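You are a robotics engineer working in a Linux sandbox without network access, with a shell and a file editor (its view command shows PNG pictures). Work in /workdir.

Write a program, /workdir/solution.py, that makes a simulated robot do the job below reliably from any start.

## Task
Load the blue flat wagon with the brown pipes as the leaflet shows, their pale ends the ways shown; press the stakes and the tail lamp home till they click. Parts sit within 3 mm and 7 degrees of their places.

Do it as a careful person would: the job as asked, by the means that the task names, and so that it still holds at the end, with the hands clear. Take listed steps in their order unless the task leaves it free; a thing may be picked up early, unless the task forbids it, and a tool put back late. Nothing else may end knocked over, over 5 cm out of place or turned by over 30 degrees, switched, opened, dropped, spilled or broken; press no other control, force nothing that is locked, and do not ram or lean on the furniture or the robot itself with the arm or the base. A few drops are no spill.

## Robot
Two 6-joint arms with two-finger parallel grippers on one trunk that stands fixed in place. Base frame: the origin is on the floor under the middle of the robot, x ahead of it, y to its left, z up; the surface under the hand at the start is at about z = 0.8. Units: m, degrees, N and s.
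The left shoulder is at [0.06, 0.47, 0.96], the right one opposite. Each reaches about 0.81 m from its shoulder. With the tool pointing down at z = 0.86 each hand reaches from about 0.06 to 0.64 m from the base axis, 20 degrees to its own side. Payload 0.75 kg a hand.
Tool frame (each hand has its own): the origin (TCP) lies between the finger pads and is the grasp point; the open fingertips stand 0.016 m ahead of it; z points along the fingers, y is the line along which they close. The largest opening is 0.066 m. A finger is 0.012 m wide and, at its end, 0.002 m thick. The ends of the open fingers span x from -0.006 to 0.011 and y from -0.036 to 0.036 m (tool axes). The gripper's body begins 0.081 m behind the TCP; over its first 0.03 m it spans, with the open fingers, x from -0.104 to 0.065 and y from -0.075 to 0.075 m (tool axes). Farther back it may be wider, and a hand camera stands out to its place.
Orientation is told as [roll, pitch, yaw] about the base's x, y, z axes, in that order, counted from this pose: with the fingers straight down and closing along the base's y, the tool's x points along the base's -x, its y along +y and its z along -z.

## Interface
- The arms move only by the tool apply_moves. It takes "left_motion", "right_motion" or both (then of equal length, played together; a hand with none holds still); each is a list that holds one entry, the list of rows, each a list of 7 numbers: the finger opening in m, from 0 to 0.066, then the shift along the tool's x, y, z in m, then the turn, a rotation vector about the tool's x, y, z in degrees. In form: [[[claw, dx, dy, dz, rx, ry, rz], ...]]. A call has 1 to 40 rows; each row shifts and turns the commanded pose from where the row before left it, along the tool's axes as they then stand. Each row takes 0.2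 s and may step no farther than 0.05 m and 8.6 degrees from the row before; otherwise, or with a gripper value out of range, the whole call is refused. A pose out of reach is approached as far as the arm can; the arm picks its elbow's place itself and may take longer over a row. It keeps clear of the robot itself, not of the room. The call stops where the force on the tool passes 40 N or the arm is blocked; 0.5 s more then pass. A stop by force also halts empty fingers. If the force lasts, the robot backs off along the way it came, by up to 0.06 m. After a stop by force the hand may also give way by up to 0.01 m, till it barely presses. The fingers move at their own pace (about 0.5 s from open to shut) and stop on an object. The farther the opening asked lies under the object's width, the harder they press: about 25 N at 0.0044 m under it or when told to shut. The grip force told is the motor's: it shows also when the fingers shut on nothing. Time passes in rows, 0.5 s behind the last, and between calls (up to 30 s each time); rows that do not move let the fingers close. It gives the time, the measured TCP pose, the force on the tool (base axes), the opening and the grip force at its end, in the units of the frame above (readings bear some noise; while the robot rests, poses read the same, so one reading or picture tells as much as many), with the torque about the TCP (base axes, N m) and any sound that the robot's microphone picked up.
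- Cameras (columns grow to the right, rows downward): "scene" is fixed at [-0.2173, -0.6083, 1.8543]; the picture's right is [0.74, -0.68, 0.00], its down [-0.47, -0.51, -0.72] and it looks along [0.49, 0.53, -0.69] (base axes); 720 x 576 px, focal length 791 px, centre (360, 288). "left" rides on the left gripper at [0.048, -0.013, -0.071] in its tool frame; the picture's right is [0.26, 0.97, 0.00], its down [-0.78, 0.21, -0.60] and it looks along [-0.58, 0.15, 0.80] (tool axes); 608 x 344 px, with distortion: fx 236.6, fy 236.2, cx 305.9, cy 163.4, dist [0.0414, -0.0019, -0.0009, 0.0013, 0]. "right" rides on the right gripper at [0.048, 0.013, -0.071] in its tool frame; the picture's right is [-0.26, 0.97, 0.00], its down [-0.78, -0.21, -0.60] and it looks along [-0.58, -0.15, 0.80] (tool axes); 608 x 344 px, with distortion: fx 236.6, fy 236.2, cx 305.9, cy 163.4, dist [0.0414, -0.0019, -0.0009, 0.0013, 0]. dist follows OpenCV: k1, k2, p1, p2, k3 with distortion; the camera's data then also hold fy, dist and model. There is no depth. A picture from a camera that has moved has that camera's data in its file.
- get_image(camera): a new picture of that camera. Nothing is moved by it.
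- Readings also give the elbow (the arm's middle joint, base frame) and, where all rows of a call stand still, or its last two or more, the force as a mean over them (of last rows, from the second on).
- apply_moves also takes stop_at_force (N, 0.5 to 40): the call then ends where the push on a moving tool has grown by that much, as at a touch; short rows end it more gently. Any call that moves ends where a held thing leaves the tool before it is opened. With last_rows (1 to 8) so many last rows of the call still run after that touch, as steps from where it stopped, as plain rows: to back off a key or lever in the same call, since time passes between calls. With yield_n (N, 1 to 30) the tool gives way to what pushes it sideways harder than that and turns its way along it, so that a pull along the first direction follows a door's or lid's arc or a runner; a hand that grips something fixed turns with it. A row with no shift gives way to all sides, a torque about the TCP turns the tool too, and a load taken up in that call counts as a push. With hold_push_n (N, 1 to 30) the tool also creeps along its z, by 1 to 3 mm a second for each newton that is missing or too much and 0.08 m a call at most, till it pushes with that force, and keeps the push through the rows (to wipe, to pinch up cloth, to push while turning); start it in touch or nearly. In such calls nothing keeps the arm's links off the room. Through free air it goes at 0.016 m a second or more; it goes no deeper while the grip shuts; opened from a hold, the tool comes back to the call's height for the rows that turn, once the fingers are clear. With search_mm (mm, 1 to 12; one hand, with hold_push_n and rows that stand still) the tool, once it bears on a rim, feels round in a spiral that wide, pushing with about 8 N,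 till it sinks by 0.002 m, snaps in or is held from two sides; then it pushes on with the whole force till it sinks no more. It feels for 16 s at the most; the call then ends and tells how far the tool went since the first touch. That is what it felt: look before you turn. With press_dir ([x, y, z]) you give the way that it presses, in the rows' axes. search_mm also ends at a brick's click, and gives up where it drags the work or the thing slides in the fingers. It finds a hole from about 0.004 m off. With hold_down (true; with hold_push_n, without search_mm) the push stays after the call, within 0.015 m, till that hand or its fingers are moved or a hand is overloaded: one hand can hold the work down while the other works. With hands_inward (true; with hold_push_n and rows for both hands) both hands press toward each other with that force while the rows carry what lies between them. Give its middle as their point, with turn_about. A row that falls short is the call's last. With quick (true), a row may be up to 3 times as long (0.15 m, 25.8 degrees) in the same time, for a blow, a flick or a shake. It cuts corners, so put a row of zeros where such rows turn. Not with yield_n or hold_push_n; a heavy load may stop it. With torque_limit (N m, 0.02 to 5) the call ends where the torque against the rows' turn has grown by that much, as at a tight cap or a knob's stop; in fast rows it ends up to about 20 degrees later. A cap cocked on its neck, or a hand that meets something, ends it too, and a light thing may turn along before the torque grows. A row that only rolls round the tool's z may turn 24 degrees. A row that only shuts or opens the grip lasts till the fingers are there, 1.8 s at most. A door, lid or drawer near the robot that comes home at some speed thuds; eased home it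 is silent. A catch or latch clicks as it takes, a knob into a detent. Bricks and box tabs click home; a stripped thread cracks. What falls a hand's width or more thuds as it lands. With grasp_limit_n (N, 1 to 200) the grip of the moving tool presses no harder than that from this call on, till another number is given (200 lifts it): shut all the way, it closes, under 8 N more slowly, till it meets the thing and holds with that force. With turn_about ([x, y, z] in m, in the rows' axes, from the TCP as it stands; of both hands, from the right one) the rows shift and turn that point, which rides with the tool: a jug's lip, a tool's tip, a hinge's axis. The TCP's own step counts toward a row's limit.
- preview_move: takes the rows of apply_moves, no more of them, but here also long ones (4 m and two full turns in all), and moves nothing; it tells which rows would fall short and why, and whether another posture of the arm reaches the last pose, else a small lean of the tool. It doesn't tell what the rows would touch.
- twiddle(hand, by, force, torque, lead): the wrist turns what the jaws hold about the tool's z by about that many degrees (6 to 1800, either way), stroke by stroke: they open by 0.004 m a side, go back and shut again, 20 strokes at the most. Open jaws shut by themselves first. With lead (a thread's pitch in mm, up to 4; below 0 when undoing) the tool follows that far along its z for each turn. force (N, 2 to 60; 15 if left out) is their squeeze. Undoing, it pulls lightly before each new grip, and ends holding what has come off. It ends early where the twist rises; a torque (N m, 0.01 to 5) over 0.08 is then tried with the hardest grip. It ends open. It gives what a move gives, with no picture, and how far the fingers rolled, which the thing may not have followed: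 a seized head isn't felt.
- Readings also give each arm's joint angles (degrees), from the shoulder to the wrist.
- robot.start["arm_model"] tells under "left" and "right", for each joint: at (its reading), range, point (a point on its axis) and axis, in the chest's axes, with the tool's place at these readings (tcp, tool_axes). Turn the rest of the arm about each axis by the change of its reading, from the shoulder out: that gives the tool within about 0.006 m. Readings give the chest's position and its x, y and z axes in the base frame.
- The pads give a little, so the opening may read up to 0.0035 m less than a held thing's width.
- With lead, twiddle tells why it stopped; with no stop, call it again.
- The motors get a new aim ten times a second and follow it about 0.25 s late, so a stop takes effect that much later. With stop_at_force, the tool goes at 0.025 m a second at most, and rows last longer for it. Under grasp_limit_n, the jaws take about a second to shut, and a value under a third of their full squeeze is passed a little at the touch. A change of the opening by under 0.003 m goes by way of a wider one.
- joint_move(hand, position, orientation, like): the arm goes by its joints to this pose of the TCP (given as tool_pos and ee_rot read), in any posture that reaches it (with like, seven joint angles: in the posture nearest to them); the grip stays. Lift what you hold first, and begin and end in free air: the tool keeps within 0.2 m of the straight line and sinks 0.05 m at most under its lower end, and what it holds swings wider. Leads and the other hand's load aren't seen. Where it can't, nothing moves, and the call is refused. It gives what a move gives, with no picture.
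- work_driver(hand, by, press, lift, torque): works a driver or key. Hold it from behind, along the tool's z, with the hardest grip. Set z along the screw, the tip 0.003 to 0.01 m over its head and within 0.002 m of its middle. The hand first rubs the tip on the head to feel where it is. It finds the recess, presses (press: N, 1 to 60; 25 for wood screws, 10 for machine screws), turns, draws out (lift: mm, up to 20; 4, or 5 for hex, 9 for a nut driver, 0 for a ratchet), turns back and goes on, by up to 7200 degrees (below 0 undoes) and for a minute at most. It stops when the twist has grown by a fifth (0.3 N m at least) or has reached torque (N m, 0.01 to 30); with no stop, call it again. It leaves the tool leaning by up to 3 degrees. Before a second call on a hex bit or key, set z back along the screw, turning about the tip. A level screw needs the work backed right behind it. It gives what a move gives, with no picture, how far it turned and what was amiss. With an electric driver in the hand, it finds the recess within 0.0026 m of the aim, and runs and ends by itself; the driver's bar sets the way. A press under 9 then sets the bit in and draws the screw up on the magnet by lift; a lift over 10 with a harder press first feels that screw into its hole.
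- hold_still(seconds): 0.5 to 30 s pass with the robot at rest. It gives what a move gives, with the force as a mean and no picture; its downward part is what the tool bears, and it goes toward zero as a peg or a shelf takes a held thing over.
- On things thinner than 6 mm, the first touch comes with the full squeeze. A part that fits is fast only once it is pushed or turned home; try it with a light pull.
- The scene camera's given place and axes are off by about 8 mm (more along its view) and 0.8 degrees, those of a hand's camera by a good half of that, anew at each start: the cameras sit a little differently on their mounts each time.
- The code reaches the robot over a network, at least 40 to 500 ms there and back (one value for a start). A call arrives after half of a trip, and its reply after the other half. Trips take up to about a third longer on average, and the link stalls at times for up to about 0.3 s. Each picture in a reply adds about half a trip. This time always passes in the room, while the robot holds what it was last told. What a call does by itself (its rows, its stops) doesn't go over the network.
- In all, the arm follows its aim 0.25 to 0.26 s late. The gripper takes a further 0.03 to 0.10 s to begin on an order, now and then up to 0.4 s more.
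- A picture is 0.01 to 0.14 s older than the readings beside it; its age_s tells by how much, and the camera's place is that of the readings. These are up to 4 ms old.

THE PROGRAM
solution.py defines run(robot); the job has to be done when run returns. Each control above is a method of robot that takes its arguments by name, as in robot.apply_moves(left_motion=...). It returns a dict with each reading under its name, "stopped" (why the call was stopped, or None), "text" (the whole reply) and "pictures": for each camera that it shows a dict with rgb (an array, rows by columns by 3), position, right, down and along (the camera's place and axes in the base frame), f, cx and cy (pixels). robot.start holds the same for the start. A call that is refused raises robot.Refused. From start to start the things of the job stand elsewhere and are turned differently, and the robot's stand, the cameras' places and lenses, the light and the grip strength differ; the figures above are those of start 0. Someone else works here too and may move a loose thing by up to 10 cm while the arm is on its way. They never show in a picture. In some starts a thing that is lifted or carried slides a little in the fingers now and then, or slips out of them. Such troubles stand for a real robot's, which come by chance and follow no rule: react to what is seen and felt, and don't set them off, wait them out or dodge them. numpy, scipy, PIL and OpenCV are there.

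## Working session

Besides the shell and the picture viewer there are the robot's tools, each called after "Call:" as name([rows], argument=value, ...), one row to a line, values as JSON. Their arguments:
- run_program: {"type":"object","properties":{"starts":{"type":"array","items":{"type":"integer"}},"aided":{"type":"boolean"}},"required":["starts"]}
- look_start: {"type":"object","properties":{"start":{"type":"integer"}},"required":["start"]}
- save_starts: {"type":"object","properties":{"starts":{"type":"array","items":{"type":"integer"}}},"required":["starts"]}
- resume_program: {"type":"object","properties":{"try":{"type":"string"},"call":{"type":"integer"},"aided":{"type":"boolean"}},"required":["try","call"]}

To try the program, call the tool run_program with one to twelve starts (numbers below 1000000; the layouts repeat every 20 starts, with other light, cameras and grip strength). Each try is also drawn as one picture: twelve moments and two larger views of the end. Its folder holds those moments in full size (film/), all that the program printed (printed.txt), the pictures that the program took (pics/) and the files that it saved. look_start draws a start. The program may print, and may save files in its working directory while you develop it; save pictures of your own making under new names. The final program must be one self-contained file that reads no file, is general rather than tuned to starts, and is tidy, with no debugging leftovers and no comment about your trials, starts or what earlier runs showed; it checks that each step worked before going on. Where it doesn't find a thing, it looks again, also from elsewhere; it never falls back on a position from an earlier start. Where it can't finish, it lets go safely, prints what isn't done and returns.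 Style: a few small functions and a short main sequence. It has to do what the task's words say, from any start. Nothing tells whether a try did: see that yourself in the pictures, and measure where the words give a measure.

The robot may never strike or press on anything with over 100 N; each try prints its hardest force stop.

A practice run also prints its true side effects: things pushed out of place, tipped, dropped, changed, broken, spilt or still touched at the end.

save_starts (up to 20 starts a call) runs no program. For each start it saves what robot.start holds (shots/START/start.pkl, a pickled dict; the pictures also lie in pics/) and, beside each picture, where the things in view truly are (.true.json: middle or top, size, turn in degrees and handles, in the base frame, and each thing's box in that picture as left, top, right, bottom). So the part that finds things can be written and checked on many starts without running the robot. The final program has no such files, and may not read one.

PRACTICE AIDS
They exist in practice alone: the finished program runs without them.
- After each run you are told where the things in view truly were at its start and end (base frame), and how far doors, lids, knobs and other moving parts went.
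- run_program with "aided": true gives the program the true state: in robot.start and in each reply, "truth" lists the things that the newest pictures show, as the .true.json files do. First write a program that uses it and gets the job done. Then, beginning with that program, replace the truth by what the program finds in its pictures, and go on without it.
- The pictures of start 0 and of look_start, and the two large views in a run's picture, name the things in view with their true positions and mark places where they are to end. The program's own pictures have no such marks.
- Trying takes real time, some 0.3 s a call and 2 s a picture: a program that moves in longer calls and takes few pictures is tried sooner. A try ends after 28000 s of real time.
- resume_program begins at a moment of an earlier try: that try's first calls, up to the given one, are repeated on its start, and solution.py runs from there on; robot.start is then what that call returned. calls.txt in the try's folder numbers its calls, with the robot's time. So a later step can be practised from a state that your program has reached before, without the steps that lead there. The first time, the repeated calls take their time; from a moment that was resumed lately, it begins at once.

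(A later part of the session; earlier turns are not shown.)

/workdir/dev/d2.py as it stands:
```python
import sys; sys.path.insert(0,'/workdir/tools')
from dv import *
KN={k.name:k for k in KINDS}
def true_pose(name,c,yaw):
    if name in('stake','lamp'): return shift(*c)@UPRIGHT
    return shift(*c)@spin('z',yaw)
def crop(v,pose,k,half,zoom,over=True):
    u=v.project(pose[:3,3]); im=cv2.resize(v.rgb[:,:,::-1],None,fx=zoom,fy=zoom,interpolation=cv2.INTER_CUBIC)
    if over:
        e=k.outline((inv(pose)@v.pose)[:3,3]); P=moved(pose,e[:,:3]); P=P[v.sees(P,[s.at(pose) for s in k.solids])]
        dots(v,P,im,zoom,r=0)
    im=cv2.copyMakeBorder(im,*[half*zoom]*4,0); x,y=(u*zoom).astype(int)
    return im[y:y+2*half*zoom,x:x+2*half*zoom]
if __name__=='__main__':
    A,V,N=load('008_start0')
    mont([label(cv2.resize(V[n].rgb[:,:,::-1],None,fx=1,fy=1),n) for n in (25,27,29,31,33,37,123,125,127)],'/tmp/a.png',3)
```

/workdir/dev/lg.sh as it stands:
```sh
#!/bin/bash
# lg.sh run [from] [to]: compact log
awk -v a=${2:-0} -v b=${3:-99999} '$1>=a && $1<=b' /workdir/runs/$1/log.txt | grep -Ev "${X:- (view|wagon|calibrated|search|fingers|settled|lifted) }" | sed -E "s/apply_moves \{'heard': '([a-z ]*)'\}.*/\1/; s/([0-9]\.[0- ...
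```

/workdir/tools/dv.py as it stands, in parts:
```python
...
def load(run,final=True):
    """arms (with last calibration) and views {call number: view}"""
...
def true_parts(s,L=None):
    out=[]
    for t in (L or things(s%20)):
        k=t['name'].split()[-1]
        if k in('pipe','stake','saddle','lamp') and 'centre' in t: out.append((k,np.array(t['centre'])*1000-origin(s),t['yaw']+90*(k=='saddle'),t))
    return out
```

```bash
cd /workdir && cat src/c_arm.py src/f_motion.py
```

```text
# ---------------------------------------------------------------- the arms

UPPER_ARM, FOREARM, HAND = np.array([59.55, 0, 300]), 300.0, 199.7
JOINT_LOW = np.array([-170, -95, 24, -170, 7, -172])
JOINT_HIGH = np.array([80, 68, 148, 170, 122, 172])
WIDE_OPEN = 66.0
# A finger's section by its z in the tool frame: z, its two ends in x, its inner and outer face.
FINGER = np.array([(-62, -24, 32, 4, 24), (-30, -17, 22, 4, 19.5), (-12, -11, 14.5, 2.5, 14.1),
                   (16, -1.1, 8.4, 0, 2.3)])


def links(side, q):
    """The poses of elbow, wrist and tool, from the shoulder."""
    q = np.moveaxis(q, -1, 0)
    elbow = spin("z", side * q[0]) @ spin("y", q[1]) @ shift(*UPPER_ARM) @ spin("y", q[2] - 90)
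    wrist = elbow @ shift(x=FOREARM) @ spin("x", side * q[3]) @ spin("y", q[4])
    return elbow, wrist, wrist @ spin("x", side * q[5]) @ spin("y", 90) @ shift(z=HAND)


def joints(side, tool):
    """The joint angles that come nearest to a tool pose given from the shoulder."""
    x, y, z = np.moveaxis(tool[..., :3, 3] - HAND * tool[..., :3, 2], -1, 0)
    span, upper = np.sqrt(x * x + y * y + z * z), norm(UPPER_ARM)
    crank, heading = np.degrees(np.arctan2(UPPER_ARM[0], UPPER_ARM[2])), np.degrees(np.arctan2(y, x))
    lift = np.arccos(np.clip((upper ** 2 + span ** 2 - FOREARM ** 2) / (2 * upper * span), -1, 1))
    bend = np.arccos(np.clip((span ** 2 - upper ** 2 - FOREARM ** 2) / (2 * upper * FOREARM), -1, 1))
    lean, bend = np.degrees(np.arctan2(np.hypot(x, y), z) - lift) - crank, np.degrees(bend) + crank
    m = spin("y", 90 - lean - bend) @ spin("z", -heading) @ tool @ spin("y", -90)
    wrist = np.degrees([side * np.arctan2(m[..., 1, 0], -m[..., 2, 0]),
                        np.arccos(np.clip(m[..., 0, 0], -1, 1)),
                        side * np.arctan2(m[..., 0, 1], m[..., 0, 2])])
    return np.stack([side * heading, lean, bend, *wrist], -1)


def finger_section(z):
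    return [np.interp(z, FINGER[:, 0], column) for column in FINGER.T[1:]]


def finger_outline(width):
    edges = []
    for s in (-1, 1):
        y = s * width / 2
        edges += [line((8.42, y + s * 2.3, 16), (14.15, y + s * 14.11, -12), -X, DARK, 24),
                  line((7.5, y, 16), (0, y, 16), s * Y, DARK, 10),
                  line((-1.12, y, 16), (-15.45, y + s * 3.77, -25), X, DARK, 30)]
    return np.vstack(edges)


def hand_balls(side):
    """Balls that fill the shut hand: x, y, z, radius, and which way each goes as the hand opens."""
    balls = []
    for z in (15, 13, 10.5, 7, 2, -4, -11, -19, -28, -38, -49, -60):
        low, high, inner, outer = finger_section(z)
        r = (outer - inner) / 2
        for x in np.linspace(low + 0.8 * r, high - 0.8 * r, 3):
            balls += [(x, s * (inner + r), z, r, s) for s in (-1, 1)]
    balls += [(x, y, -92, 22, 0) for x in (-12, 16) for y in np.linspace(-60, 60, 6)]
    balls += [(55, 13 * side, -77, 17, 0), (45, 13 * side, -100, 20, 0)]
    balls += [(x, 0, z, 28, 0) for x in (-82, -55) for z in (-108, -128)]
    balls += [(0, 0, z, 39, 0) for z in (-130, -160, -190)]
    return np.array(balls)


class Joints:
    """Learns how far each joint rests from its aim, by its load and the way it last moved."""

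    def __init__(self):
        self.gain = np.array([(0, 0, 0.33, 0), (2.6, 0, 0.35, 1.1), (3.4, 0, 0.4, 1.1),
                              (6, 0, 0.25, 2), (6, 0, 0.25, 2), (0, 0, 0.3, 0)])
        self.doubt = np.array([np.diag(np.square([s, 0.2, 0.12, s / 2])) for s in (0, 1, 1, 6, 6, 0)])

    @staticmethod
    def terms(side, q, way):
        elbow, wrist, tool = links(side, q[..., None, :] + np.vstack([np.zeros(6), 0.01 * np.eye(6)]))
        height = 0.3 * elbow[..., 2, 3] + 0.4 * wrist[..., 2, 3] + 0.3 * tool[..., 2, 3]
        load = np.degrees(height[..., :1] - height[..., 1:]) / 10
        return np.stack([load, np.ones_like(load), -way + 0 * load, -way * abs(load)], -1)

    def lag(self, side, q, way):
        return (self.terms(side, q, way) * self.gain).sum(-1)

    def learn(self, side, q, way, lag):
        for j, terms in enumerate(self.terms(side, q, way)):
            doubt = self.doubt[j] + np.diag(np.square([0, 0.02, 0.015, 0]))
            gain = doubt @ terms / (terms @ doubt @ terms + 0.2 ** 2)
            if way[j]:
                self.gain[j] += gain * np.clip(lag[j] - terms @ self.gain[j], -1, 1)
                self.doubt[j] = doubt - np.outer(gain, terms @ doubt)


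class Arm:
    """One arm with its camera, and what it has learnt about its own errors."""

    def __init__(self, robot, name):
        self.robot, self.name, self.side = robot, name, -1 if name == "left" else 1
        start = robot.start
        self.shoulder = np.round(1000 * np.array(start["chest position"])) + (60, -470 * self.side, 0)
        self.aim, self.opening, self.has_clicked = None, WIDE_OPEN, False
        self.read(start)
        self.soft, self.balls, self.sightings = Joints(), hand_balls(self.side), []
        self.given_mount = inv(links(self.side, self.q)[2]) @ self.told_camera(start["pictures"][name])
        self.mount = self.given_mount
        # The shoulder's place, the offsets of the joints and a small twist of the hand.
        self.errors = np.r_[self.shoulder - (0, 0, BOARD_HEIGHT), np.zeros(12)]
        # What it holds, posed in the tool frame: as last seen, and as it is expected to sit.
        self.load, self.hold = None, None
        self.failed_holds = []
        self.tint, self.last_view = None, None

    def read(self, reply):
        turn = Rotation.from_euler("xyz", reply[self.name + "_ee_rot"], degrees=True).as_matrix()
        tool = shift(*(1000 * np.array(reply[self.name + "_tool_pos"]) - self.shoulder))
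        tool[:3, :3] = turn * (-1, 1, -1)
        self.q = joints(self.side, tool)
        self.width, self.posture = 1000 * reply[self.name + "_width"], reply[self.name + "_joint angles"]
        self.has_clicked |= any(sound in str(reply.get("heard")) for sound in ("snap", "click"))
        self.force, self.reply = np.array(reply[self.name + "_contact_force"]), reply  # DBG

    def told_camera(self, picture):
        pose = shift(*(1000 * np.array(picture["position"]) - self.shoulder))
        axes = np.array([picture["right"], picture["down"], picture["along"]]).T
        pose[:3, :3] = Rotation.from_matrix(axes).as_matrix()
        return pose

    def tool(self, q=None, errors=None):
        q, errors = self.q if q is None else q, self.errors if errors is None else errors
        return shift(*errors[:3]) @ links(self.side, q + errors[3:9])[2] @ twist(errors[9:])

    def solve(self, tool, reserve=0.0):
        """The joint readings that put the tool at a pose; NaN where the arm cannot."""
        q = joints(self.side, shift(*-self.errors[:3]) @ tool @ inv(twist(self.errors[9:])))
        q = q - self.errors[3:9]
        return np.where(((q > JOINT_LOW + reserve) & (q < JOINT_HIGH - reserve)).all(-1, keepdims=True), q, np.nan)

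    def body(self, q, opening):
        """Centres and radii of balls that fill hand and arm."""
        elbow, wrist, _ = links(self.side, q + self.errors[3:9])
        hand = moved(self.tool(q), self.balls[:, :3] + np.outer(self.balls[:, 4], Y) * opening / 2)
        forearm = moved(elbow, np.outer(np.linspace(0, FOREARM, 7), X))
        upper = elbow[..., None, :3, 3] * np.linspace(0.3, 0.85, 4)[:, None]
        limbs = np.concatenate([forearm, upper], -2) + self.errors[:3]
        return np.concatenate([hand, limbs], -2), np.r_[self.balls[:, 3], np.full(11, 42)]

    def take_command(self):
        """Gives the arm an aim that is known exactly, where it stands."""
        self.aim = self.q - self.soft.lag(self.side, self.q, 0)
        pose = links(self.side, self.aim)[2]
        turn = Rotation.from_matrix(pose[:3, :3] * (-1, 1, -1)).as_euler("xyz", degrees=True)
        self.read(self.robot.joint_move(hand=self.name, orientation=turn.tolist(), like=list(self.posture),
                                        position=((pose[:3, 3] + self.shoulder) / 1000).tolist()))

    def send(self, aims):
        """Plays joint aims as rows."""
        poses = links(self.side, np.vstack([self.aim, aims]))[2]
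        rows = []
        for step in untwist(inv(poses[:-1]) @ poses[1:]):
            count = int(max(norm(step[:3]) / 49, norm(step[3:]) / 8.5)) + 1
            parts = twist(np.outer(np.arange(count + 1) / count, step))
            rows += [[self.opening / 1000, *(row[:3] / 1000), *row[3:]]
                     for row in untwist(inv(parts[:-1]) @ parts[1:])]
        for first in range(0, len(rows), 40):
            motion = {self.name + "_motion": [np.array(rows[first:first + 40]).tolist()]}
            reply = self.robot.apply_moves(**motion)
            self.read(reply)
            if reply["stopped"]:
                self.take_command()
                raise Setback(f"the {self.name} arm was stopped ({reply['stopped']})")
        self.aim = aims[-1]

    def grip(self, opening):
        if opening != self.opening:
            self.opening = opening
            self.send(np.array([self.aim] * 3))

    def follow(self, path, touching=False):
        """Moves along joint readings, one a row, aiming past the joints' sag and friction."""
        if np.isnan(path).any():
            raise Setback("the place is out of reach")
        ways, last, way = [], self.q, np.zeros(6)
        for q in path:
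            moving = abs(q - last) > 0.03
            way, last = np.where(moving, np.sign(q - last), way), np.where(moving, q, last)
            ways.append(way)
        self.send(path - self.soft.lag(self.side, path, np.array(ways)))
        note("follow", self.name, path[-1], way, self.q, self.aim, self.force, self.reply[self.name + "_ft_torque"], touching, None)  # DBG
        if not touching:
            astray = abs(self.q - path[-1]).max()
            self.soft.learn(self.side, self.q, way, self.q - self.aim)
            if astray > 3:
                note("astray", self.name, self.q - path[-1], self.force)  # DBG
                self.take_command()
            if astray > 7:
                raise Setback(f"the {self.name} arm did not get where it was sent")

    def look(self):
        picture = self.robot.get_image(camera=self.name)["pictures"][self.name]
        view = View(picture, joints(self.side, self.told_camera(picture) @ inv(self.given_mount)), self.width)
        self.locate(view)
        self.last_view = view
        note("view", self.name, view)  # DBG
        return view

    def locate(self, view, fingers=(-1, 1)):
        """Gives a picture its pose and masks the fingers in it."""
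        view.pose = self.mount
        view.free[:] = 0
        view.free[3:-3, 3:-3] = 1
        for s in fingers:
            for levels in ((16, -12), (-12, -30), (-30, -45)):
                corners = [(x, s * (view.width / 2 + y), z) for z in levels for section in [finger_section(z)]
                           for x in section[:2] for y in section[2:]]
                hull = cv2.convexHull(np.clip(view.project(np.array(corners)), -3e3, 3e3).astype(np.int32))
                cv2.fillConvexPoly(view.free, hull, 0)
                cv2.polylines(view.free, [hull], True, 0, 6)
        view.pose = self.tool(view.q) @ self.mount

    def find_fingers(self, views):
        """Finds how the camera sits on the hand from the fingers, which stay dark in all pictures."""
        mean = np.mean([view.rgb for view in views], 0).astype(np.float32)
        view = View({**views[0].lens, "rgb": np.minimum(mean, 130) + 25}, None, WIDE_OPEN)
        view.pose = self.given_mount
        edges = finger_outline(WIDE_OPEN)
        light = cv2.GaussianBlur(np.minimum(mean.max(2), 110), (0, 0), 1)
        places = np.stack(combinations(*[np.arange(-20, 20.1, step) for step in (1, 1, 2)]), -1)
        pixels, inward = view.project(edges[::2, :3] + places[:, None]), trace(view, edges[::2], np.eye(4))[3]
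        contrast = (sample(light, pixels - 3 * inward) - sample(light, pixels + 3 * inward)).mean(1)
        fit = max((Fit([(view, edges)], shift(*place), (5, 5, 5, 0.4, 0.4, 0.4))
                   for place in places[np.argsort(-contrast)[:8]]), key=lambda fit: fit.share)
        note("fingers", self.name, untwist(fit.pose), fit.share)  # DBG
        self.mount = inv(fit.pose) @ self.given_mount
        note("mount", self.name, self.mount)  # DBG
        return fit.share > 0.62

    def calibrate(self, view, fit):
        """Adds a sighting of the wagon and fits the arm's errors to all sightings."""
        floor = np.diag(np.square([0.25, 0.25, 0.25, 0.1, 0.1, 0.1]))
        whiten = np.linalg.cholesky(np.linalg.inv(fit.covariance + floor)).T
        self.sightings.append((view.q, inv(view.pose) @ fit.pose, whiten))
        q, wagon, whiten = map(np.array, zip(*self.sightings))
        usual = np.r_[self.errors[:2], self.shoulder[2] - BOARD_HEIGHT, np.zeros(12)]
        spread = np.r_[100, 100, 6, np.full(6, 2.5), np.full(3, 2.0), np.full(3, 0.5)]

        def misfit(errors):
            return np.einsum("nij,nj->ni", whiten, untwist(self.tool(q, errors) @ self.mount @ wagon))

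        for round_ in range(6):
            now = misfit(self.errors)
            weight = 1 / np.sqrt(1 + (round_ > 1) * np.square(now).sum(1, keepdims=True) / 25)
            slopes = [(weight * (misfit(self.errors + 0.01 * e) - now)).ravel() * 100 for e in np.eye(15)]
            system = np.vstack([np.transpose(slopes), np.diag(1 / spread)])
            wanted = np.r_[-(weight * now).ravel(), (usual - self.errors) / spread]
            self.errors = self.errors + np.linalg.lstsq(system, wanted, rcond=None)[0]
        self.locate(view)
        note("calibrated", self.name, self.errors, norm(now))  # DBG


# ---------------------------------------------------------------- moving among things

def clearance(arm, q, solids, opening=None):
    """The least gap between solids and the arm with what it holds."""
    centres, radii = arm.body(q, opening or max(arm.opening, arm.width))
    if arm.load:
        load = arm.load.balls()
        centres = np.concatenate([centres, moved(arm.tool(q), load[:, :3])], -2)
        radii = np.r_[radii, load[:, 3]]
    return np.minimum((distance(centres, solids, 70.0) - radii).min(-1), 28)


def between(arm, start, end, step=5.0):
    """Joint readings on the way to `end`, so close that no part of the hand skips a step."""
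    tools = arm.tool(np.linspace(start, end, 6))
    change = untwist(inv(tools[:-1]) @ tools[1:])
    length = (norm(change[:, :3]) + 2.5 * norm(change[:, 3:])).sum()
    return np.linspace(start, end, int(length / step) + 2)[1:]


def straight(arm, start, end, step=4.0):
    """Joint readings that take the tool along a straight line."""
    change = untwist(inv(start) @ end)
    count = int((norm(change[:3]) + 2 * norm(change[3:])) / step) + 1
    return arm.solve(start @ twist(np.outer(np.arange(1, count + 1) / count, change)))


def branch_out(arm, goal, is_free):
    """Grows ways from both ends, first straight up and then ever more at random, until they meet."""
    trees, chance = ([[arm.q]], [[goal]]), np.random.default_rng(0)
    for attempt in range(1200):
        own, other = trees[attempt % 2], trees[1 - attempt % 2]
        slack, wildness = min(attempt / 700, 0.6), np.clip((attempt - 8) / 30, 0, 1)
        branch = own[int(len(own) * chance.random() ** (0.6 * wildness + 1e-6))]
        step, turn = wildness * chance.normal(size=(2, 3))
        step = unit(Z + 1.5 * step) * (35 + 30 * wildness * chance.uniform(-1, 1))
        via = arm.solve(shift(*step) @ arm.tool(branch[-1]) @ twist((0, 0, 0, *(7 * turn))))
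        if not np.isnan(via[0]) and is_free(branch[-1], via, slack):
            own.append(branch + [via])
            for mate in (other[-1], min(other, key=lambda way: norm(way[-1] - via))):
                if is_free(via, mate[-1], slack):
                    return (own[-1] + mate[::-1])[::-1 if attempt % 2 else 1], slack
    raise Setback("there is no free way")


def route(arm, goal, solids, margin):
    """Joint readings on a way that keeps clear of solids, less so only near its ends."""
    ends = np.array([arm.q, goal])
    end_gaps, end_places = clearance(arm, ends, solids) - 1.5, arm.tool(ends)[:, :3, 3]

    def is_free(start, end, slack):
        path = between(arm, start, end)
        for q in (path[::-6], path):
            wanted = np.minimum(margin, (end_gaps + 0.15 * norm(arm.tool(q)[:, None, :3, 3] - end_places)).min(1))
            if (clearance(arm, q, solids) < wanted - slack * np.maximum(wanted, 3)).any():
                return False
        return True

    stops, slack = ([arm.q, goal], 0) if is_free(arm.q, goal, 0) else branch_out(arm, goal, is_free)
    legs = []
    while len(stops) > 1:
        far = next(k for k in range(len(stops) - 1, 0, -1) if k == 1 or is_free(stops[0], stops[k], slack))
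        legs.append(between(arm, stops[0], stops[far]))
        stops = stops[far:]
    note("route", len(legs), slack) if slack > 0.1 else None  # DBG
    return legs


def travel(arm, goal, solids, margin=16.0):
    """Moves to joint readings, slowly where things are near."""
    if np.isnan(goal[0]):
        raise Setback("the place is out of reach")
    rows = []
    for path in route(arm, goal, solids, margin):
        gaps, index = clearance(arm, path, solids), -1
        while index < len(path) - 1:
            ahead = gaps[max(index - 4, 0):index + 10].min()
            index += int(np.clip(min(ahead / 4, (len(path) - index) / 2, len(rows) + 2), 1, 7))
            rows.append(path[index])
    arm.follow(np.array(rows))


def viewpoints(arm, target, ranges, solids, margin=16.0):
    """Joint readings from which the camera has a point in the clear part of its picture."""
    length, heading, tilt, roll = combinations(ranges, np.arange(0, 360, 30), (4, 16, 28, 40, 52), np.arange(0, 360, 20))
    eye = arm.mount[:3, 3]
    sight = shift(*eye) @ spin("z", 15 * arm.side) @ spin("y", -20)
    tool = (shift(*target) @ spin("z", heading) @ spin("y", 180 - tilt) @ spin("z", roll)
            @ shift(z=-length) @ inv(sight))
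    q = arm.solve(tool)
    usable = ~np.isnan(q[:, 0]) & (abs(q[:, 3]) < 70) & (abs(q[:, 5]) < 150) & (q[:, 4] > 20) & (q[:, 2] > 32)
    q, tilt = q[usable], tilt[usable]
    free = clearance(arm, q, solids) >= margin
    return q[free], tilt[free]


def steepest_viewpoint(arm, target, length, solids):
    """How awkward the best view of a point from about `length` away is, and its joint readings."""
    q, tilt = viewpoints(arm, target, length, solids)
    if not len(q):
        return np.inf, np.full(6, np.nan)
    costs = tilt + 0.1 * norm(q - arm.q) + 0.1 * abs(q[:, 3])
    return costs.min(), q[costs.argmin()]


def look_at(arm, target, length, solids):
    travel(arm, steepest_viewpoint(arm, target, length, solids)[1], solids)
    return arm.look()


def rest(arm, solids):
    """Draws the arm back to its own side."""
    goal = joints(arm.side, shift(210, 70 * arm.side, 130) @ spin("y", 180))
    if norm(goal - arm.q) > 5:
        travel(arm, goal, solids)


def find_wagon(arm, other):
    """The arm's first sighting of the wagon, from where it starts or from further places."""
    views = []
    known = other.errors[:2] - other.shoulder[:2] if other.sightings else None
    for x, y, lean in ((None, None, None), (270, 100, 15), (270, 40, 25), (300, 160, 0), (250, -20, 10)):
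        if x is not None:
            goal = joints(arm.side, shift(*((x, y - 130 * (arm.side + 1) / 2, 1080) - arm.shoulder)) @ spin("y", 180 - lean))
            arm.follow(between(arm, arm.q, goal, 25))
        views.append(arm.look())
        if len(views) < 2 or not arm.find_fingers(views):
            continue
        for view in views[::-1]:
            arm.locate(view)
            fit = search_wagon(view, (500, 100), 250) if known is None else search_wagon(view, -known, 70)
            if fit:
                arm.errors[:2] -= fit.pose[:2, 3]
                seen = inv(view.pose) @ fit.pose
                arm.locate(view)
                fit.pose = view.pose @ seen
                arm.calibrate(view, fit)
                return views
    raise Setback(f"the {arm.name} camera does not find the wagon")


def calibrate(arm, views, solids, count):
    """Looks at the wagon from postures as unlike as can be; returns the pictures."""
    for number in range(count):
        ranges = (300,) if number == 0 else (220, 280) if number < 3 else (150, 200, 260)
        q, tilt = viewpoints(arm, (0, -15, DECK), ranges, solids, 27 if number < 3 else 20)
        if not len(q):
            continue
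        used = np.array([sighting[0] for sighting in arm.sightings])
        novelty = norm((q[:, None] - used) * (3, 1.5, 1, 1, 1, 0.6)).min(1)
        choice = np.argmax(np.minimum(novelty, 25 + 20 * number) - 0.8 * tilt - 0.1 * norm(q - arm.q))
        travel(arm, q[choice], solids, 20)
        view = arm.look()
        views.append(view)
        fit = search_wagon(view, (0, 0), 36) if number < 3 else fit_wagon(view, WAGON, (5, 5, 5, 2, 2, 2))
        if fit:
            fit = fit_wagon(view, WAGON + [LEAFLET], (20, 20, 20, 5, 5, 5), fit.pose, FINE)
            note("wagon", untwist(fit.pose), fit.support, fit.share)  # DBG
            if fit.support > 60 and fit.share > 0.35:
                arm.calibrate(view, fit)
    return views
```

```bash
cd /workdir && X=" (view|wagon|calibrated|search|fingers|settled|lifted|follow|overlay|local|mount) " W=170 dev/lg.sh 018_start40 | head -150
```

```text
57 found stake [-142.44 92.2 40.76] [0 -.01 1] 1.01 .57 1
57 found stake [-142.37 137.86 39.59] [0 -0 1] .82 .47 1
57 found stake [-142.56 230.68 39.78] [0 0 1] .73 .47 1
57 found stake [-142.15 184.18 40.31] [-.01 0 1] .6 .33 1
57 found pipe [-115.35 -224.5 16.73] [-0 -1 0] .88 .7 .94
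57 found pipe [-21.5 -225.28 15.56] [0 -1 -0] .87 .69 .94
57 found pipe [25.92 -225.28 15.49] [-0 -1 0] .87 .68 1
57 found pipe [-68.25 -225.45 16.55] [-0 -1 -0] .81 .73 .67
57 found pipe [-162.42 -224.72 16.15] [-0 -1 0] .8 .65 1
57 found pipe [73.17 -225.8 15.75] [0 -1 -0] .74 .68 .9
57 found saddle [76.35 18.4 6.14] [-.47 .88 0] .95 .65 1
57 found saddle [-96.33 -112.11 6.81] [1 -.02 0] .94 .54 1
57 found saddle [52.51 -82.85 5.53] [-.03 1 0] .85 .54 1
57 found saddle [-143.21 -55.27 6.19] [1 .09 0] .85 .64 1
57 found lamp [-131.17 343.73 11.22] [0 -0 1] 1.02 .61 .85
66 found stake [-143.09 184.24 39.67] [.01 -0 1] 1.09 .51 1
66 plan stake left 21.87 True [30.32 0 5.69] [-142.44 92.2 40.76] [-38 -42 92] [-0 1 0]
68 before stake [-1.73 -1.17 -.36] .72 .83
74 gripped 6.7 [.1 .48 -.29] [-.2 1 -1]
75 CAST left 7.29 [76.35 18.4 6.14] [-.47 .88 0] [-156 62 6] [.5 -.87 0]
78 inspect left saddle [-.27 -.54 -.3] [.09 .04 .14] .67 .94
81 inhand [-.81 .12 -1.22] .64 .57 22.37 slid [-2.19 2.92 -8.05] .62 26.59
81 ring [0 0 0] 0 0
82 lower [18.3] [.37 -.91 19.18] [-4.8 5.5 -.9]
83 inhand [-.51 .37 -.96] .63 .46 17.85 slid [-2.89 4.05 -5.68] .64 20.18
83 ring [0 0 0] 0 0
84 lower [15.3 3.3] [-.66 -.14 3.59] [.6 -.8 1.8]
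85 lower [3 -2] [.11 .98 .06] [-1.7 1.9 3.4]
94 inspect left saddle [-3.38 -.62 .2] [1.6 .96 -.1] .03 .94
97 inspect right saddle [-3.83 .68 .23] [1.89 1.14 -.1] .02 1
102 found saddle [-194.77 -96.53 6.76] [0 1 -0] .58 .21 .96
112 found saddle [-194.77 -96.53 6.76] [0 1 -0] .58 .21 .96
112 found saddle [-130.49 80.5 9.34] [-.7 .72 .01] .45 .13 .94
113 found saddle [-194.77 -96.53 6.76] [0 1 -0] .58 .21 .96
113 found saddle [-130.49 80.5 9.34] [-.7 .72 .01] .45 .13 .94
113 found saddle [-194.77 -96.53 6.76] [0 1 -0] .58 .21 .96
113 found saddle [-130.49 80.5 9.34] [-.7 .72 .01] .45 .13 .94
115 found saddle [-194.77 -96.53 6.76] [0 1 -0] .58 .21 .96
115 found saddle [-130.49 80.5 9.34] [-.7 .72 .01] .45 .13 .94
116 CAST left 7.62 [52.51 -82.85 5.53] [-.03 1 0] [-156 62 6] [.5 -.87 0]
118 inspect right saddle [-.37 -.24 .74] [-.23 -.01 -.27] .63 .98
122 inhand [.14 .75 -.54] .6 .45 16.06 slid [-1.07 3.33 -5] .61 17.68
122 ring [0 0 0] 0 0
123 lower [18.3] [.11 -.1 18.29] [6.7 -7 -.8]
124 inhand [.04 .67 -.53] .58 .38 12.87 slid [1.54 -.5 -6.52] .58 13.9
124 ring [0 0 0] 0 0
125 lower [15.3 3.3] [-.1 .62 2.56] [1.3 -1.1 1.3]
126 lower [3 -2] [.95 -.93 2.27] [.1 .2 4.7]
135 inspect left saddle [-3.77 1.28 .26] [1.58 .95 -.13] .03 .93
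138 inspect right saddle [-4.35 1.02 .24] [1.98 1.2 -.11] .02 1
141 found saddle [90.53 -39.54 6.02] [.76 .64 0] .84 .43 1
154 found saddle [-124.95 75.85 5.72] [-.67 .74 -0] .44 .13 .95
155 found saddle [-124.95 75.85 5.72] [-.67 .74 -0] .44 .13 .95
157 found saddle [-124.95 75.85 5.72] [-.67 .74 -0] .44 .13 .95
158 found saddle [-124.95 75.85 5.72] [-.67 .74 -0] .44 .13 .95
158 CAST left 3.3 [90.53 -39.54 6.02] [-.76 -.64 -0] [-156 6 6] [.5 -.87 0]
160 inspect left saddle [.52 -.56 -.34] [.12 -.14 .33] .69 .92
162 inhand [-.02 .27 1.38] .71 .79 37.37 slid [-2.36 3.12 3.78] .71 38.22
162 ring [.28 -.26 .01] .38 .03
163 lower [18.3] [-.07 1.82 16.09] [8.2 -6.1 -.9]
164 inhand [-.06 .32 1.18] .71 .8 37.34 slid [-2.69 3.44 4.01] .71 37.95
164 ring [-.01 -.23 -.01] .25 .12
165 lower [15.3 3.3] [-1.15 -.03 .64] [-.5 -.1 2]
166 lower [3 -2] [.32 -1.49 .45] [-2.5 1 3.9]
174 inspect left saddle [-3.26 -.65 -.22] [-3.69 -1.95 -.15] .15 .48
177 inspect right saddle [-4.76 .15 .21] [2.21 1.35 -.08] .02 .96
186 found saddle [112.95 -69.26 5.7] [-.82 .58 0] .83 .19 1
196 found saddle [112.95 -69.26 5.7] [-.82 .58 0] .78 .19 1
210 found saddle [112.95 -69.26 5.7] [-.82 .58 0] .78 .19 1
211 found saddle [112.95 -69.26 5.7] [-.82 .58 0] .78 .19 1
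211 found saddle [112.95 -69.26 5.7] [-.82 .58 0] .78 .19 1
213 found saddle [112.95 -69.26 5.7] [-.82 .58 0] .78 .19 1
216 inhand [-.32 .28 2.65] .74 .67 33.57 slid [-1.36 .1 9.28] .72 36.33
217 lower [18.1] [-.68 -.29 17.37] [3.1 -3.2 .6]
218 inhand [-.57 .17 2.71] .75 .68 34.38 slid [-2.05 .85 8.68] .76 36.37
219 lower [15.1 3.1] [1.45 -1.2 10.39] [-1.1 -.8 5.9]
220 lower [18.1] [-.37 1.24 15.51] [-.4 .8 -2.8]
221 inhand [-.56 0 3.61] .74 .7 34.84 slid [-1.83 -.12 10.3] .75 36.77
222 lower [15.1 3.1] [-.19 -1.04 4.43] [.6 -.6 1.2]
223 lower [-1] [.85 .66 -.44] [.9 -.2 1.6]
224 lower [-4] [1.64 .1 -1.95] [.2 .8 2.9]
225 lower [-7] [1.73 -1.09 -2.81] [-.3 .2 3.9]
226 lower [-11] [-.05 .07 -10.64] [.7 -1.2 1.8]
227 lower [18.1] [-.07 .45 15.83] [.2 .3 -2.6]
228 inhand [-.39 .18 4.66] .74 .67 33.01 slid [-4.31 2.97 13.45] .66 33.77
229 lower [15.1 3.1] [.75 -.05 3.9] [1 -.7 1.9]
230 lower [-1] [-.04 -.32 -.65] [1.3 0 2.1]
231 lower [-4] [.6 -.62 -3.79] [.9 -1 2.1]
232 lower [-7] [.36 -.25 -6.68] [1.1 -.9 1.8]
233 lower [-11] [.39 .46 -11.7] [.1 -.8 1.3]
234 lower [18.1] [-.72 .1 15.47] [-.7 .1 -3.1]
235 inhand [-.52 .12 4.89] .73 .68 33.1 slid [-3.18 .98 13.28] .72 34.58
236 lower [15.1 3.1] [.43 1 2.67] [1.1 -2.3 1.2]
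237 lower [-1] [.34 .31 -1] [.6 -.5 2.3]
238 lower [-4] [-.52 .1 -4.55] [-.1 -1 1.9]
239 lower [-7] [.02 .01 -7.22] [.7 -.7 2]
240 lower [-11] [-.85 -.02 -11.66] [0 1.2 .1]
241 lower [18.1] [.07 .53 16.51] [-.8 -.8 -2.6]
242 inhand [-.47 .14 4.62] .74 .67 33.17 slid [-4.33 2.72 13.76] .74 35.43
243 lower [15.1 3.1] [-.9 -.73 1.66] [.6 -.5 1.5]
244 lower [-1] [.19 -.84 -1.35] [1.6 -.6 1.5]
245 lower [-4] [1 .14 -4.64] [.4 -.1 1.7]
246 lower [-7] [.54 -.41 -7.68] [-.2 -1.5 2.7]
247 lower [-11] [.53 -.48 -10.59] [0 -.4 2.6]
248 lower [18.1] [-.02 .12 16.74] [.4 .6 -3.5]
249 inhand [-.43 .16 4.76] .73 .67 32.82 slid [-2.99 1.15 13.06] .71 34.78
250 lower [15.1 3.1] [1.82 .9 2.8] [.6 -1.1 1.7]
251 lower [-1] [.66 .18 -2.13] [1.4 -.4 1.5]
252 lower [-4] [.62 .57 -2.92] [2.6 -2.8 1.8]
253 lower [-7] [1.04 .5 -7.77] [.5 0 2.4]
254 lower [-11] [.48 -.42 -11.07] [1 -.3 2.5]
255 lower [18.1] [.51 -.32 16.38] [1 1.2 -2.8]
256 inhand [-.44 .16 4.94] .73 .67 32.58 slid [-4.37 2.81 14.28] .66 33.46
257 lower [15.1 3.1] [.16 -.91 2.77] [.8 -1 1.7]
258 lower [-1] [-.62 -.14 -3.86] [-.3 .7 .6]
259 lower [-4] [.7 -.07 -4.1] [3.5 -3 -.7]
260 lower [-7] [.75 -.27 -7.51] [1.5 -.7 1.6]
261 lower [-11] [.54 -.44 -11.23] [1.3 -.1 0]
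262 lower [18.1] [.72 .78 17.17] [-.2 .3 -3]
263 inhand [-.48 .12 5.09] .73 .69 33.37 slid [-3.13 1.14 13.73] .73 33.58
264 lower [15.1 3.1] [.82 .18 2.71] [-.1 -1.5 3.2]
265 lower [-1] [1.06 .98 -1.59] [.8 -.8 1]
266 lower [-4] [.67 .01 -5.38] [1 -.7 2.3]
267 lower [-7] [.37 .22 -8.07] [-.4 1 1.1]
268 lower [-11] [.34 -.08 -11.13] [.1 -1.5 1.6]
269 lower [18.1] [.7 .6 17] [.9 .8 -2.8]
270 inhand [-.41 .15 4.93] .73 .67 32.63 slid [-4.09 2.45 14.54] .72 35.44
271 lower [15.1 3.1] [1.12 .95 1.51] [.3 -1.7 1.7]
272 lower [-1] [.38 1.04 -3] [1.6 .4 1.7]
273 lower [-4] [-.56 .09 -5.62] [.7 -.6 1.5]
274 lower [-7] [-.03 .03 -8.56] [.7 -.9 1.9]
275 lower [-11] [-.35 .04 -12.66] [.9 -1.3 1.8]
276 lower [18.1] [-.65 .28 15.69] [.3 .8 -3.3]
277 inhand [-.4 .17 4.91] .73 .67 32.92 slid [-4.2 2.51 14.47] .73 35.23
278 lower [15.1 3.1] [.27 .2 .95] [.8 -.6 2.1]
279 lower [-1] [-.6 -.39 -2.57] [1 -1.9 1.3]
280 lower [-4] [-.83 -.06 -6.91] [1.8 -.4 2.2]
281 lower [-7] [-.05 .15 -9.31] [.6 1.2 2]
282 lower [-11] [-.33 -.4 -13.01] [.4 -.3 1.2]
283 lower [18.1] [-.59 -.09 16.27] [.2 .1 -3]
284 inhand [-.45 .14 5.04] .73 .67 32.64 slid [-4.48 2.95 14.22] .66 33.6
285 lower [15.1 3.1] [-1.51 -1.3 .35] [1.1 -.4 1.6]
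286 lower [-1] [.3 1.45 -5.06] [-.3 -.3 .7]
287 lower [-4] [.47 .14 -4.8] [4.4 -3 -.3]
288 lower [-7] [-.38 -.83 -8.92] [-.1 1.1 1.5]
289 lower [-11] [-.22 -.69 -12.84] [0 0 2.5]
290 lower [18.1] [.17 .05 14.55] [.8 1 -4.4]
291 inhand [-.36 .2 5.23] .73 .67 32.33 slid [-4.8 3.49 14.43] .65 32.89
292 lower [15.1 3.1] [.14 .15 -.61] [.5 -.8 1.3]
293 lower [-1] [.48 .2 -1.31] [1.2 -1.5 1.4]
```

```bash
cd /workdir && cat dev/ov2.py | head -50; ls runs/018_start40 runs/018_start40/film | head -40; cat dev/tr.py | head -40
```

```text
import sys; sys.path.insert(0,'/workdir/tools'); sys.path.insert(0,'/workdir/dev')
from d2 import *
# ov2.py cols zoom half run:n ...   crops round the overlaid part
cols=int(sys.argv[1]); k=float(sys.argv[2]); h=int(sys.argv[3]); ims=[]; C={}
for a in sys.argv[4:]:
    run,n=a.split(':'); n=int(n); run=run.replace('s','_start')
    if run not in C: C[run]=load(run)
    A,V,N=C[run]; O={r[1]:r for r in N if r[0]=='overlay'}
    n=max(m for m in V if m<=n); v=V[n]; v.pose=v.pose0; im=cv2.resize(v.rgb[:,:,::-1],None,fx=k,fy=k,interpolation=cv2.INTER_CUBIC); c=np.array([304,172])
    if n in O:
        _,_,name,pose,W=O[n]; p=Part(KN[name],pose); r=int(k>2.9)
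        dots(v,p.edges(v,[],np.eye(4))[0][:,:3],im,k,r=r); c=v.project(pose[:3,3])
        if W is not None: P=moved(W,WAGON_OUTLINE[:,:3]); dots(v,P[v.sees(P,WAGON+p.solids())],im,k,(255,0,255),r)
    hy=min(h*3//4,172); x,y=int(np.clip(c[0],h,608-h)),int(np.clip(c[1],hy,344-hy))
    ims.append(label(im[int((y-hy)*k):int((y-hy)*k)+int(2*hy*k),int((x-h)*k):int((x-h)*k)+int(2*h*k)].copy(),a))
mont(ims,'/tmp/a.png',cols)
runs/018_start40:
calls.txt
film
film.png
log.txt
notes.pkl
pics
printed.txt
solution.py

runs/018_start40/film:
00_0s.png
01_52s.png
02_114s.png
03_202s.png
04_304s.png
05_424s.png
06_674s.png
07_934s.png
08_1156s.png
09_1352s.png
10_1678s.png
11_1867s.png
import sys; sys.path.insert(0,'/workdir/tools'); sys.path.insert(0,'/workdir/dev')
from d2 import *
# tr.py run kinds [from to] : estimate minus truth for each overlay (T=threshold)
def errors(run,kinds,a=0,b=9999,T=0):
    s=int(run.split('start')[1]); A,V,N=load(run); tag=''; out=[]; cnt=0
    for r in N:
        if r[0]=='view': n=r[2]['n']; tag='p'
        if r[0] in('before','inhand'): tag=r[0][0]
        if r[0]=='plan' and r[1] in kinds and a<=n<=b: out.append(['%s %s s%.0f%s:'%(r[1][:2],r[2][0],r[5][0],'' if r[4] else '~')]); cnt=0
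        if r[0]=='SETBACK' and out: out[-1].append('!'+r[1][-12:])
        if r[0]=='overlay' and r[2] in kinds and a<=r[1]<=b and out:
            pose=r[3] if r[4] is None else inv(r[4])@r[3]
            L=[(norm(c-pose[:3,3]),c,y,t) for k,c,y,t in true_parts(s,V[r[1]].truth) if k==r[2]]
            if not L: continue
            d,c,y,t=min(L,key=lambda e:e[0]); e=pose[:3,3]-c-(0,1.3,0)
            pitch=abs(np.degrees(np.arcsin(pose[2,0]))); pitch=90-pitch if r[2] in('stake','lamp') else pitch
            ft=t.get('foot_top_z'); tp=t.get('tilt',0)
            if r[2]=='pipe': tp=max((ft[1]-ft[0])*1000-25.4,0)/145*57 if ft else 0
            if (abs(e).max()>=T or abs(pitch-tp)>=1.5*T) and cnt<4: out[-1].append('%s%d(%.0f %.0f %.0f t%.0f/%.0f)'%(tag,r[1],*e,pitch,tp)); cnt+=1
    return '\n'.join(' '.join(o) for o in out if len(o)>1).replace('-0 ','0 ')
if __name__=='__main__':
    for run in sys.argv[1].split(','):
        print('==',run); print(errors(run.replace('s','_start'),sys.argv[2].split(','),*map(int,sys.argv[3:5]),T=float(os.environ.get('T',0))))
```

```bash
cd /workdir && python dev/ov2.py 2 1.2 304 018s40:81 018s40:83 018s40:94 018s40:124 018s40:164 018s40:218 && sed -n 84,96p runs/018_start40/calls.txt | cut -c1-200; cat > /tmp/tt.py <<'E'
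import sys; sys.path.insert(0,'/workdir/tools'); sys.path.insert(0,'/workdir/dev')
from d2 import *
run=sys.argv[1].replace('s','_start'); s=int(run.split('start')[1]); A,V,N=load(run); kind=sys.argv[2]; last=None
for n in sorted(V):
    if not int(sys.argv[3])<=n<=int(sys.argv[4]): continue
    L=[(np.round(c).astype(int).tolist(),round(y),round(t.get('tilt',0))) for k,c,y,t in true_parts(s,V[n].truth) if k==kind]
    if L!=last: print(n,' '.join(str(l).replace(',','') for l in L))
    last=L
E
cp /tmp/tt.py dev/tt.py; python dev/tt.py 018s40 saddle 76 190
```

```text
84 241.6 s apply_moves
85 243.0 s apply_moves
86 251.6 s apply_moves
87 254.7 s apply_moves
88 263.4 s apply_moves
89 267.8 s apply_moves
90 276.4 s apply_moves
91 278.2 s apply_moves
92 280.7 s apply_moves
93 284.9 s apply_moves
94 285.1 s get_image
95 291.2 s apply_moves
96 297.7 s apply_moves
78 ([76 17 6] 118 0) ([-143 -56 6] 5 0) ([52 -84 6] 92 0) ([-96 -113 6] 179 0)
94 ([15 55 64] 120 36) ([-143 -56 6] 5 0) ([52 -84 6] 92 0) ([-96 -113 6] 179 0)
97 ([-143 -56 6] 5 0) ([52 -84 6] 92 0) ([-96 -113 6] 179 0)
100 ([15 55 64] 120 36) ([-143 -56 6] 5 0) ([52 -84 6] 92 0) ([-96 -113 6] 179 0)
108 ([-143 -56 6] 5 0) ([52 -84 6] 92 0) ([-96 -113 6] 179 0)
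122 ([15 55 64] 120 36) ([-143 -56 6] 5 0) ([52 -84 6] 92 0) ([-96 -113 6] 179 0)
135 ([-143 -56 6] 5 0) ([91 -41 6] 41 180) ([-96 -113 6] 179 0)
141 ([15 56 64] 117 36) ([-143 -56 6] 5 0) ([91 -41 6] 41 180) ([-96 -113 6] 179 0)
144 ([-143 -56 6] 5 0) ([91 -41 6] 41 180) ([-96 -113 6] 179 0)
174 ([15 56 64] 117 36) ([-143 -56 6] 5 0) ([113 -70 2] 0 106) ([-96 -113 6] 179 0)
```

View /tmp/a.png

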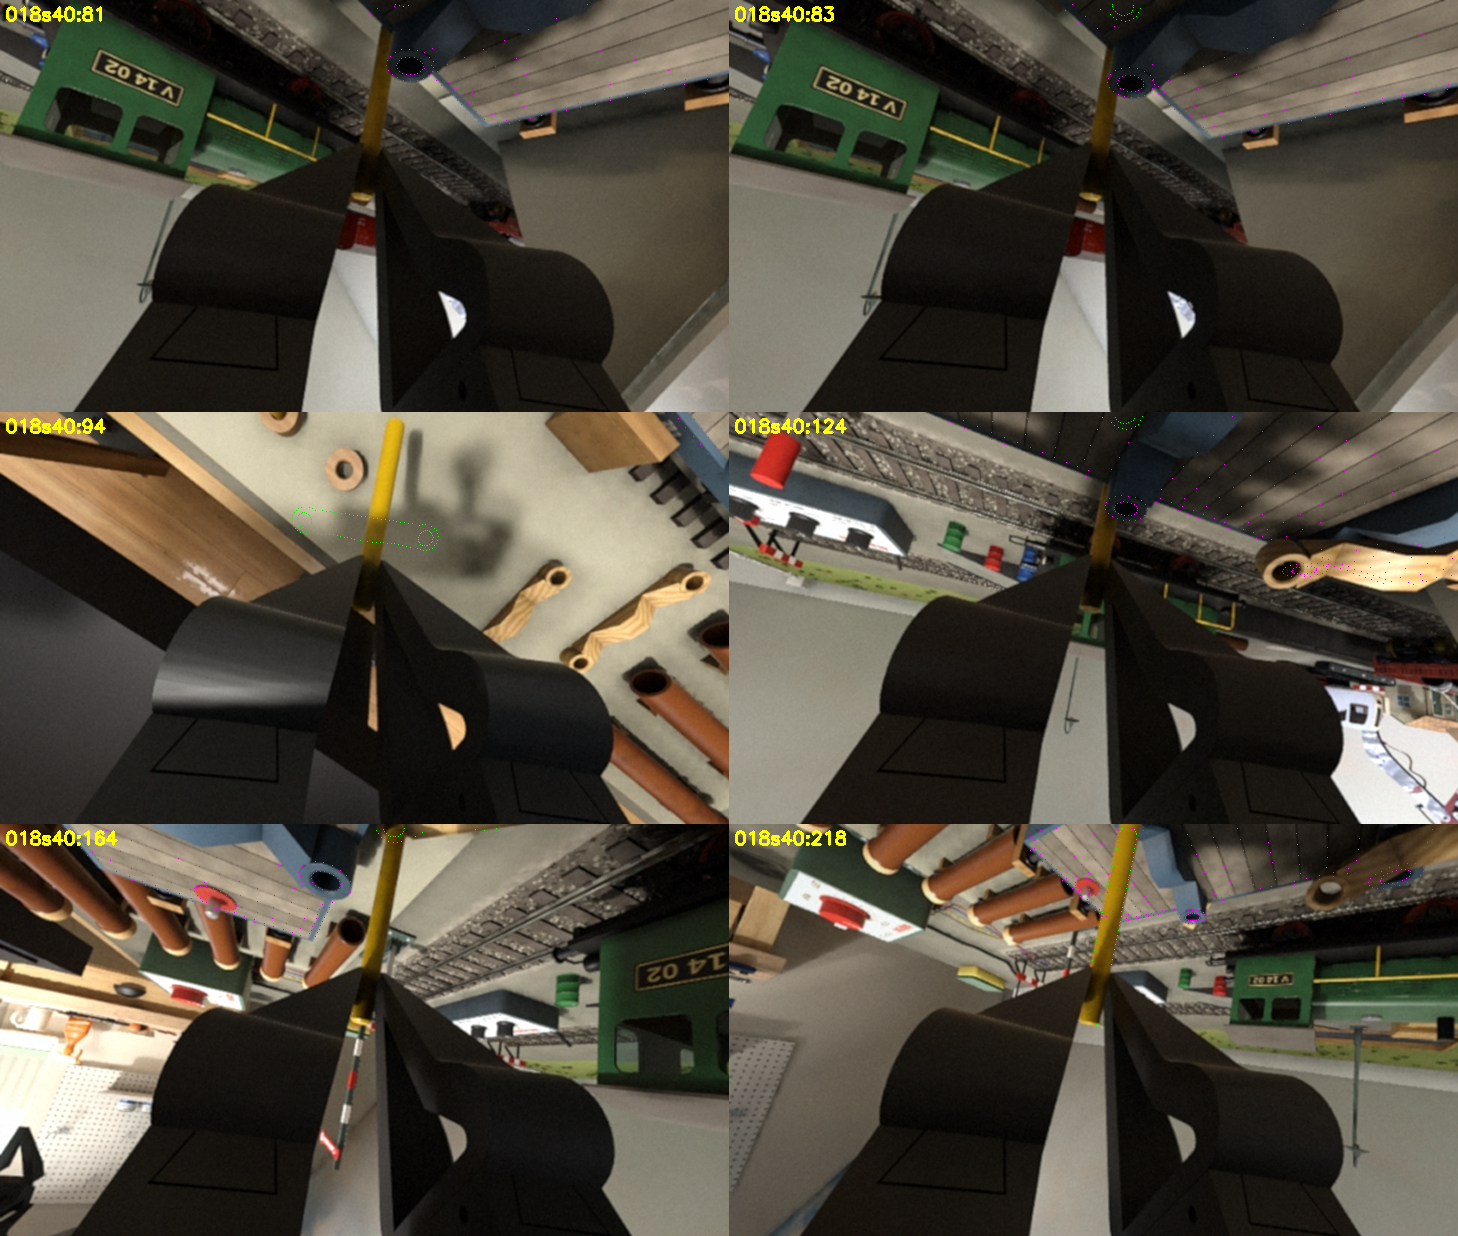

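```bash
cd /workdir && ls -t dev | head -70 | tr '\n' ' '; echo; cat dev/k3.py; cat dev/k1.py | head -70
```

```text
tt.py k3.py k1.py q1.py mv.py tr2.py tr.py ov2.py p8.py p7.py lay.py s1.py p6.py p5.py p4.py p3.py k2.py p2.py l3.py d5.py d8.py d6.py lg.sh d7.py ov.py p1.py d1.py d3.py d4.py d2.py l2.py l1.py f2.py f1.py a7.py lib.py kin.py a6.py e3.py a5.py poses0.pkl poses1.pkl a4.py poses.pkl a3.py trk0.py vis0.py a2.py a1.py plot.py e2.py e1.py base.py 
from k1 import *
import builtins; P=builtins.print
HH=holds((0,12,24,33),np.arange(20,161,7),(8,16.5))
pl,le,de=combinations((0,12,24,33),np.arange(20,161,7),(8,16.5))
for s in map(int,sys.argv[1:]):
    b=setup(s)
    for sad in stuck_saddles(b):
        for arm in b.arms:
            th=tip_hidden(arm,HH); solids=b.solids(sad); hooked=(HH[:,None]@ROLLS@inv(IN_RING)).reshape(-1,4,4)
            for turn in HALF_TURN:
                place=Part(HOOKED,sad.pose@turn)
                shaft=distance(moved(np.array([place.pose,*way_out(place.pose)])@IN_RING,STAKE.balls[2:,:3]),solids).min()
                c=reach_costs(arm,place,solids,hooked)[0].reshape(len(HH),-1).min(1); c0=reach_costs(arm,place,[],hooked)[0].reshape(len(HH),-1).min(1)
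                o=[]
                for m in (th<1,th<3):
                    k=np.flatnonzero(m)[c[m].argmin()]; o.append('%d/%d %.1f(p%.0f l%.0f d%.0f h%.0f)'%((c[m]<99).sum(),(c0[m]<99).sum(),c[k],pl[k],le[k],de[k],th[k]) if c[k]<99 else '0/%d'%(c0[m]<99).sum())
                if c.min()<99: P(s,arm.name[0],(place.pose@IN_RING)[:2,3].round(),'shaft %.1f'%shaft,' | '.join(o))
# kinematic dry run on true layouts (no vision, no physics)
import sys; sys.path.insert(0,'/workdir/tools'); sys.path.insert(0,'/workdir/dev')
import dv; from d2 import *
G=dv.__dict__; L=[]; S={}
def nt(k,*a):
    if k=='plan': L.append('%s%s %s %.0f s%.0f'%(a[0][:2],'' if a[3] else '~',a[1][0],a[2],a[4][0]))
    if k=='CAST': L.append('CAST %s %.0f (%.0f,%.0f)>(%.0f,%.0f)'%(a[0][0],a[1],*(a[2]+38*a[3])[:2],*a[4][:2]))
    if k=='ring': S['ring']=a[2]
    if k=='inspect' and a[0]=='right': L.append('R')
    if k=='route' and a[1]>0.25: L.append('slack%.1f'%a[1])
    if k=='SETBACK': L.append('!!'+a[0])
G['note']=nt
def follow(self,path,touching=False):
    if np.isnan(path).any(): raise Setback('the place is out of reach')
    self.q=path[-1]; S['t']+=0.5+0.2*len(path); self.has_clicked=touching
def grip(self,o): self.opening=o; self.width=o or S['kind'].width; S['t']+=1.1
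def look(self):
    v=View(S['start']['pictures'][self.name],self.q,self.width); self.locate(v); self.last_view=v; v.number=0; S['n']+=1; return v
Arm.follow,Arm.grip,Arm.look,Arm.force=follow,grip,look,0
class F: pass
def fp(views,part,*a):
    f=F(); f.pose,f.share,f.seen=part.pose,1,1; S['kind']=part.kind; f.support=-abs(part.pose[1,3]) if part.is_on_wagon() else -min([99]+[norm(part.pose[:3,3]-p) for p in [S.get('tg',0)]])
    if views[0] is not S.get('v'):
        S['v']=views[0]; sn=part.edges(views[0],a[2],np.eye(4))[1]
        if sn<0.3: L.append('(seen %.2f)'%sn)
    return f
insp=G['inspect']
def ins(b,a,t): S['tg']=t.pose[:3,3]; return insp(b,a,t)
G['inspect']=ins
G['fit_part']=fp; G['see_load']=lambda arm,view,solids: Part(arm.load.kind,arm.tool()@arm.load.pose); G['see_wagon']=lambda *a: np.eye(4)
G['print']=lambda *a: None
Bench.find_missing=lambda self,near: None
def setup(s):
    L.clear(); S.update(t=0,n=0,start=Stub(s).start)
    b=Bench(Stub(s))
    for a in b.arms: a.errors[:3]=a.shoulder-origin(s); a.look()
    b.loose=[Part(KN[n],true_pose(n,c,y)) for n,c,y,t in true_parts(s)]
    if not any(p.kind is LAMP for p in b.loose): b.loose.append(Part(LAMP,shift(-134,350,12)@UPRIGHT))
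    if s%20==16 and b.missing(SADDLE): b.loose.append(Part(SADDLE,shift(-128,-125,6)))
    return b
def dry(s,edit=None,upto=99):
    b=setup(s); t0=time.time()
    if edit: edit(b)
    steps=leaflet()
    try:
        b.make_room(); clear_away(b,steps); L.append('//')
        for h in steps[:upto]: bring_home(b,h)
        b.make_room()
    except Setback as e: L.append('END '+str(e))
    import builtins; builtins.print(s,'%.0fs sim%.0f n%d'%(time.time()-t0,S['t'],S['n']),'|'.join(L)[:int(os.environ.get('W',330))],flush=True)
if __name__=='__main__':
    for s in map(int,sys.argv[1:]): dry(s,upto=int(os.environ.get('UPTO',99)))
```

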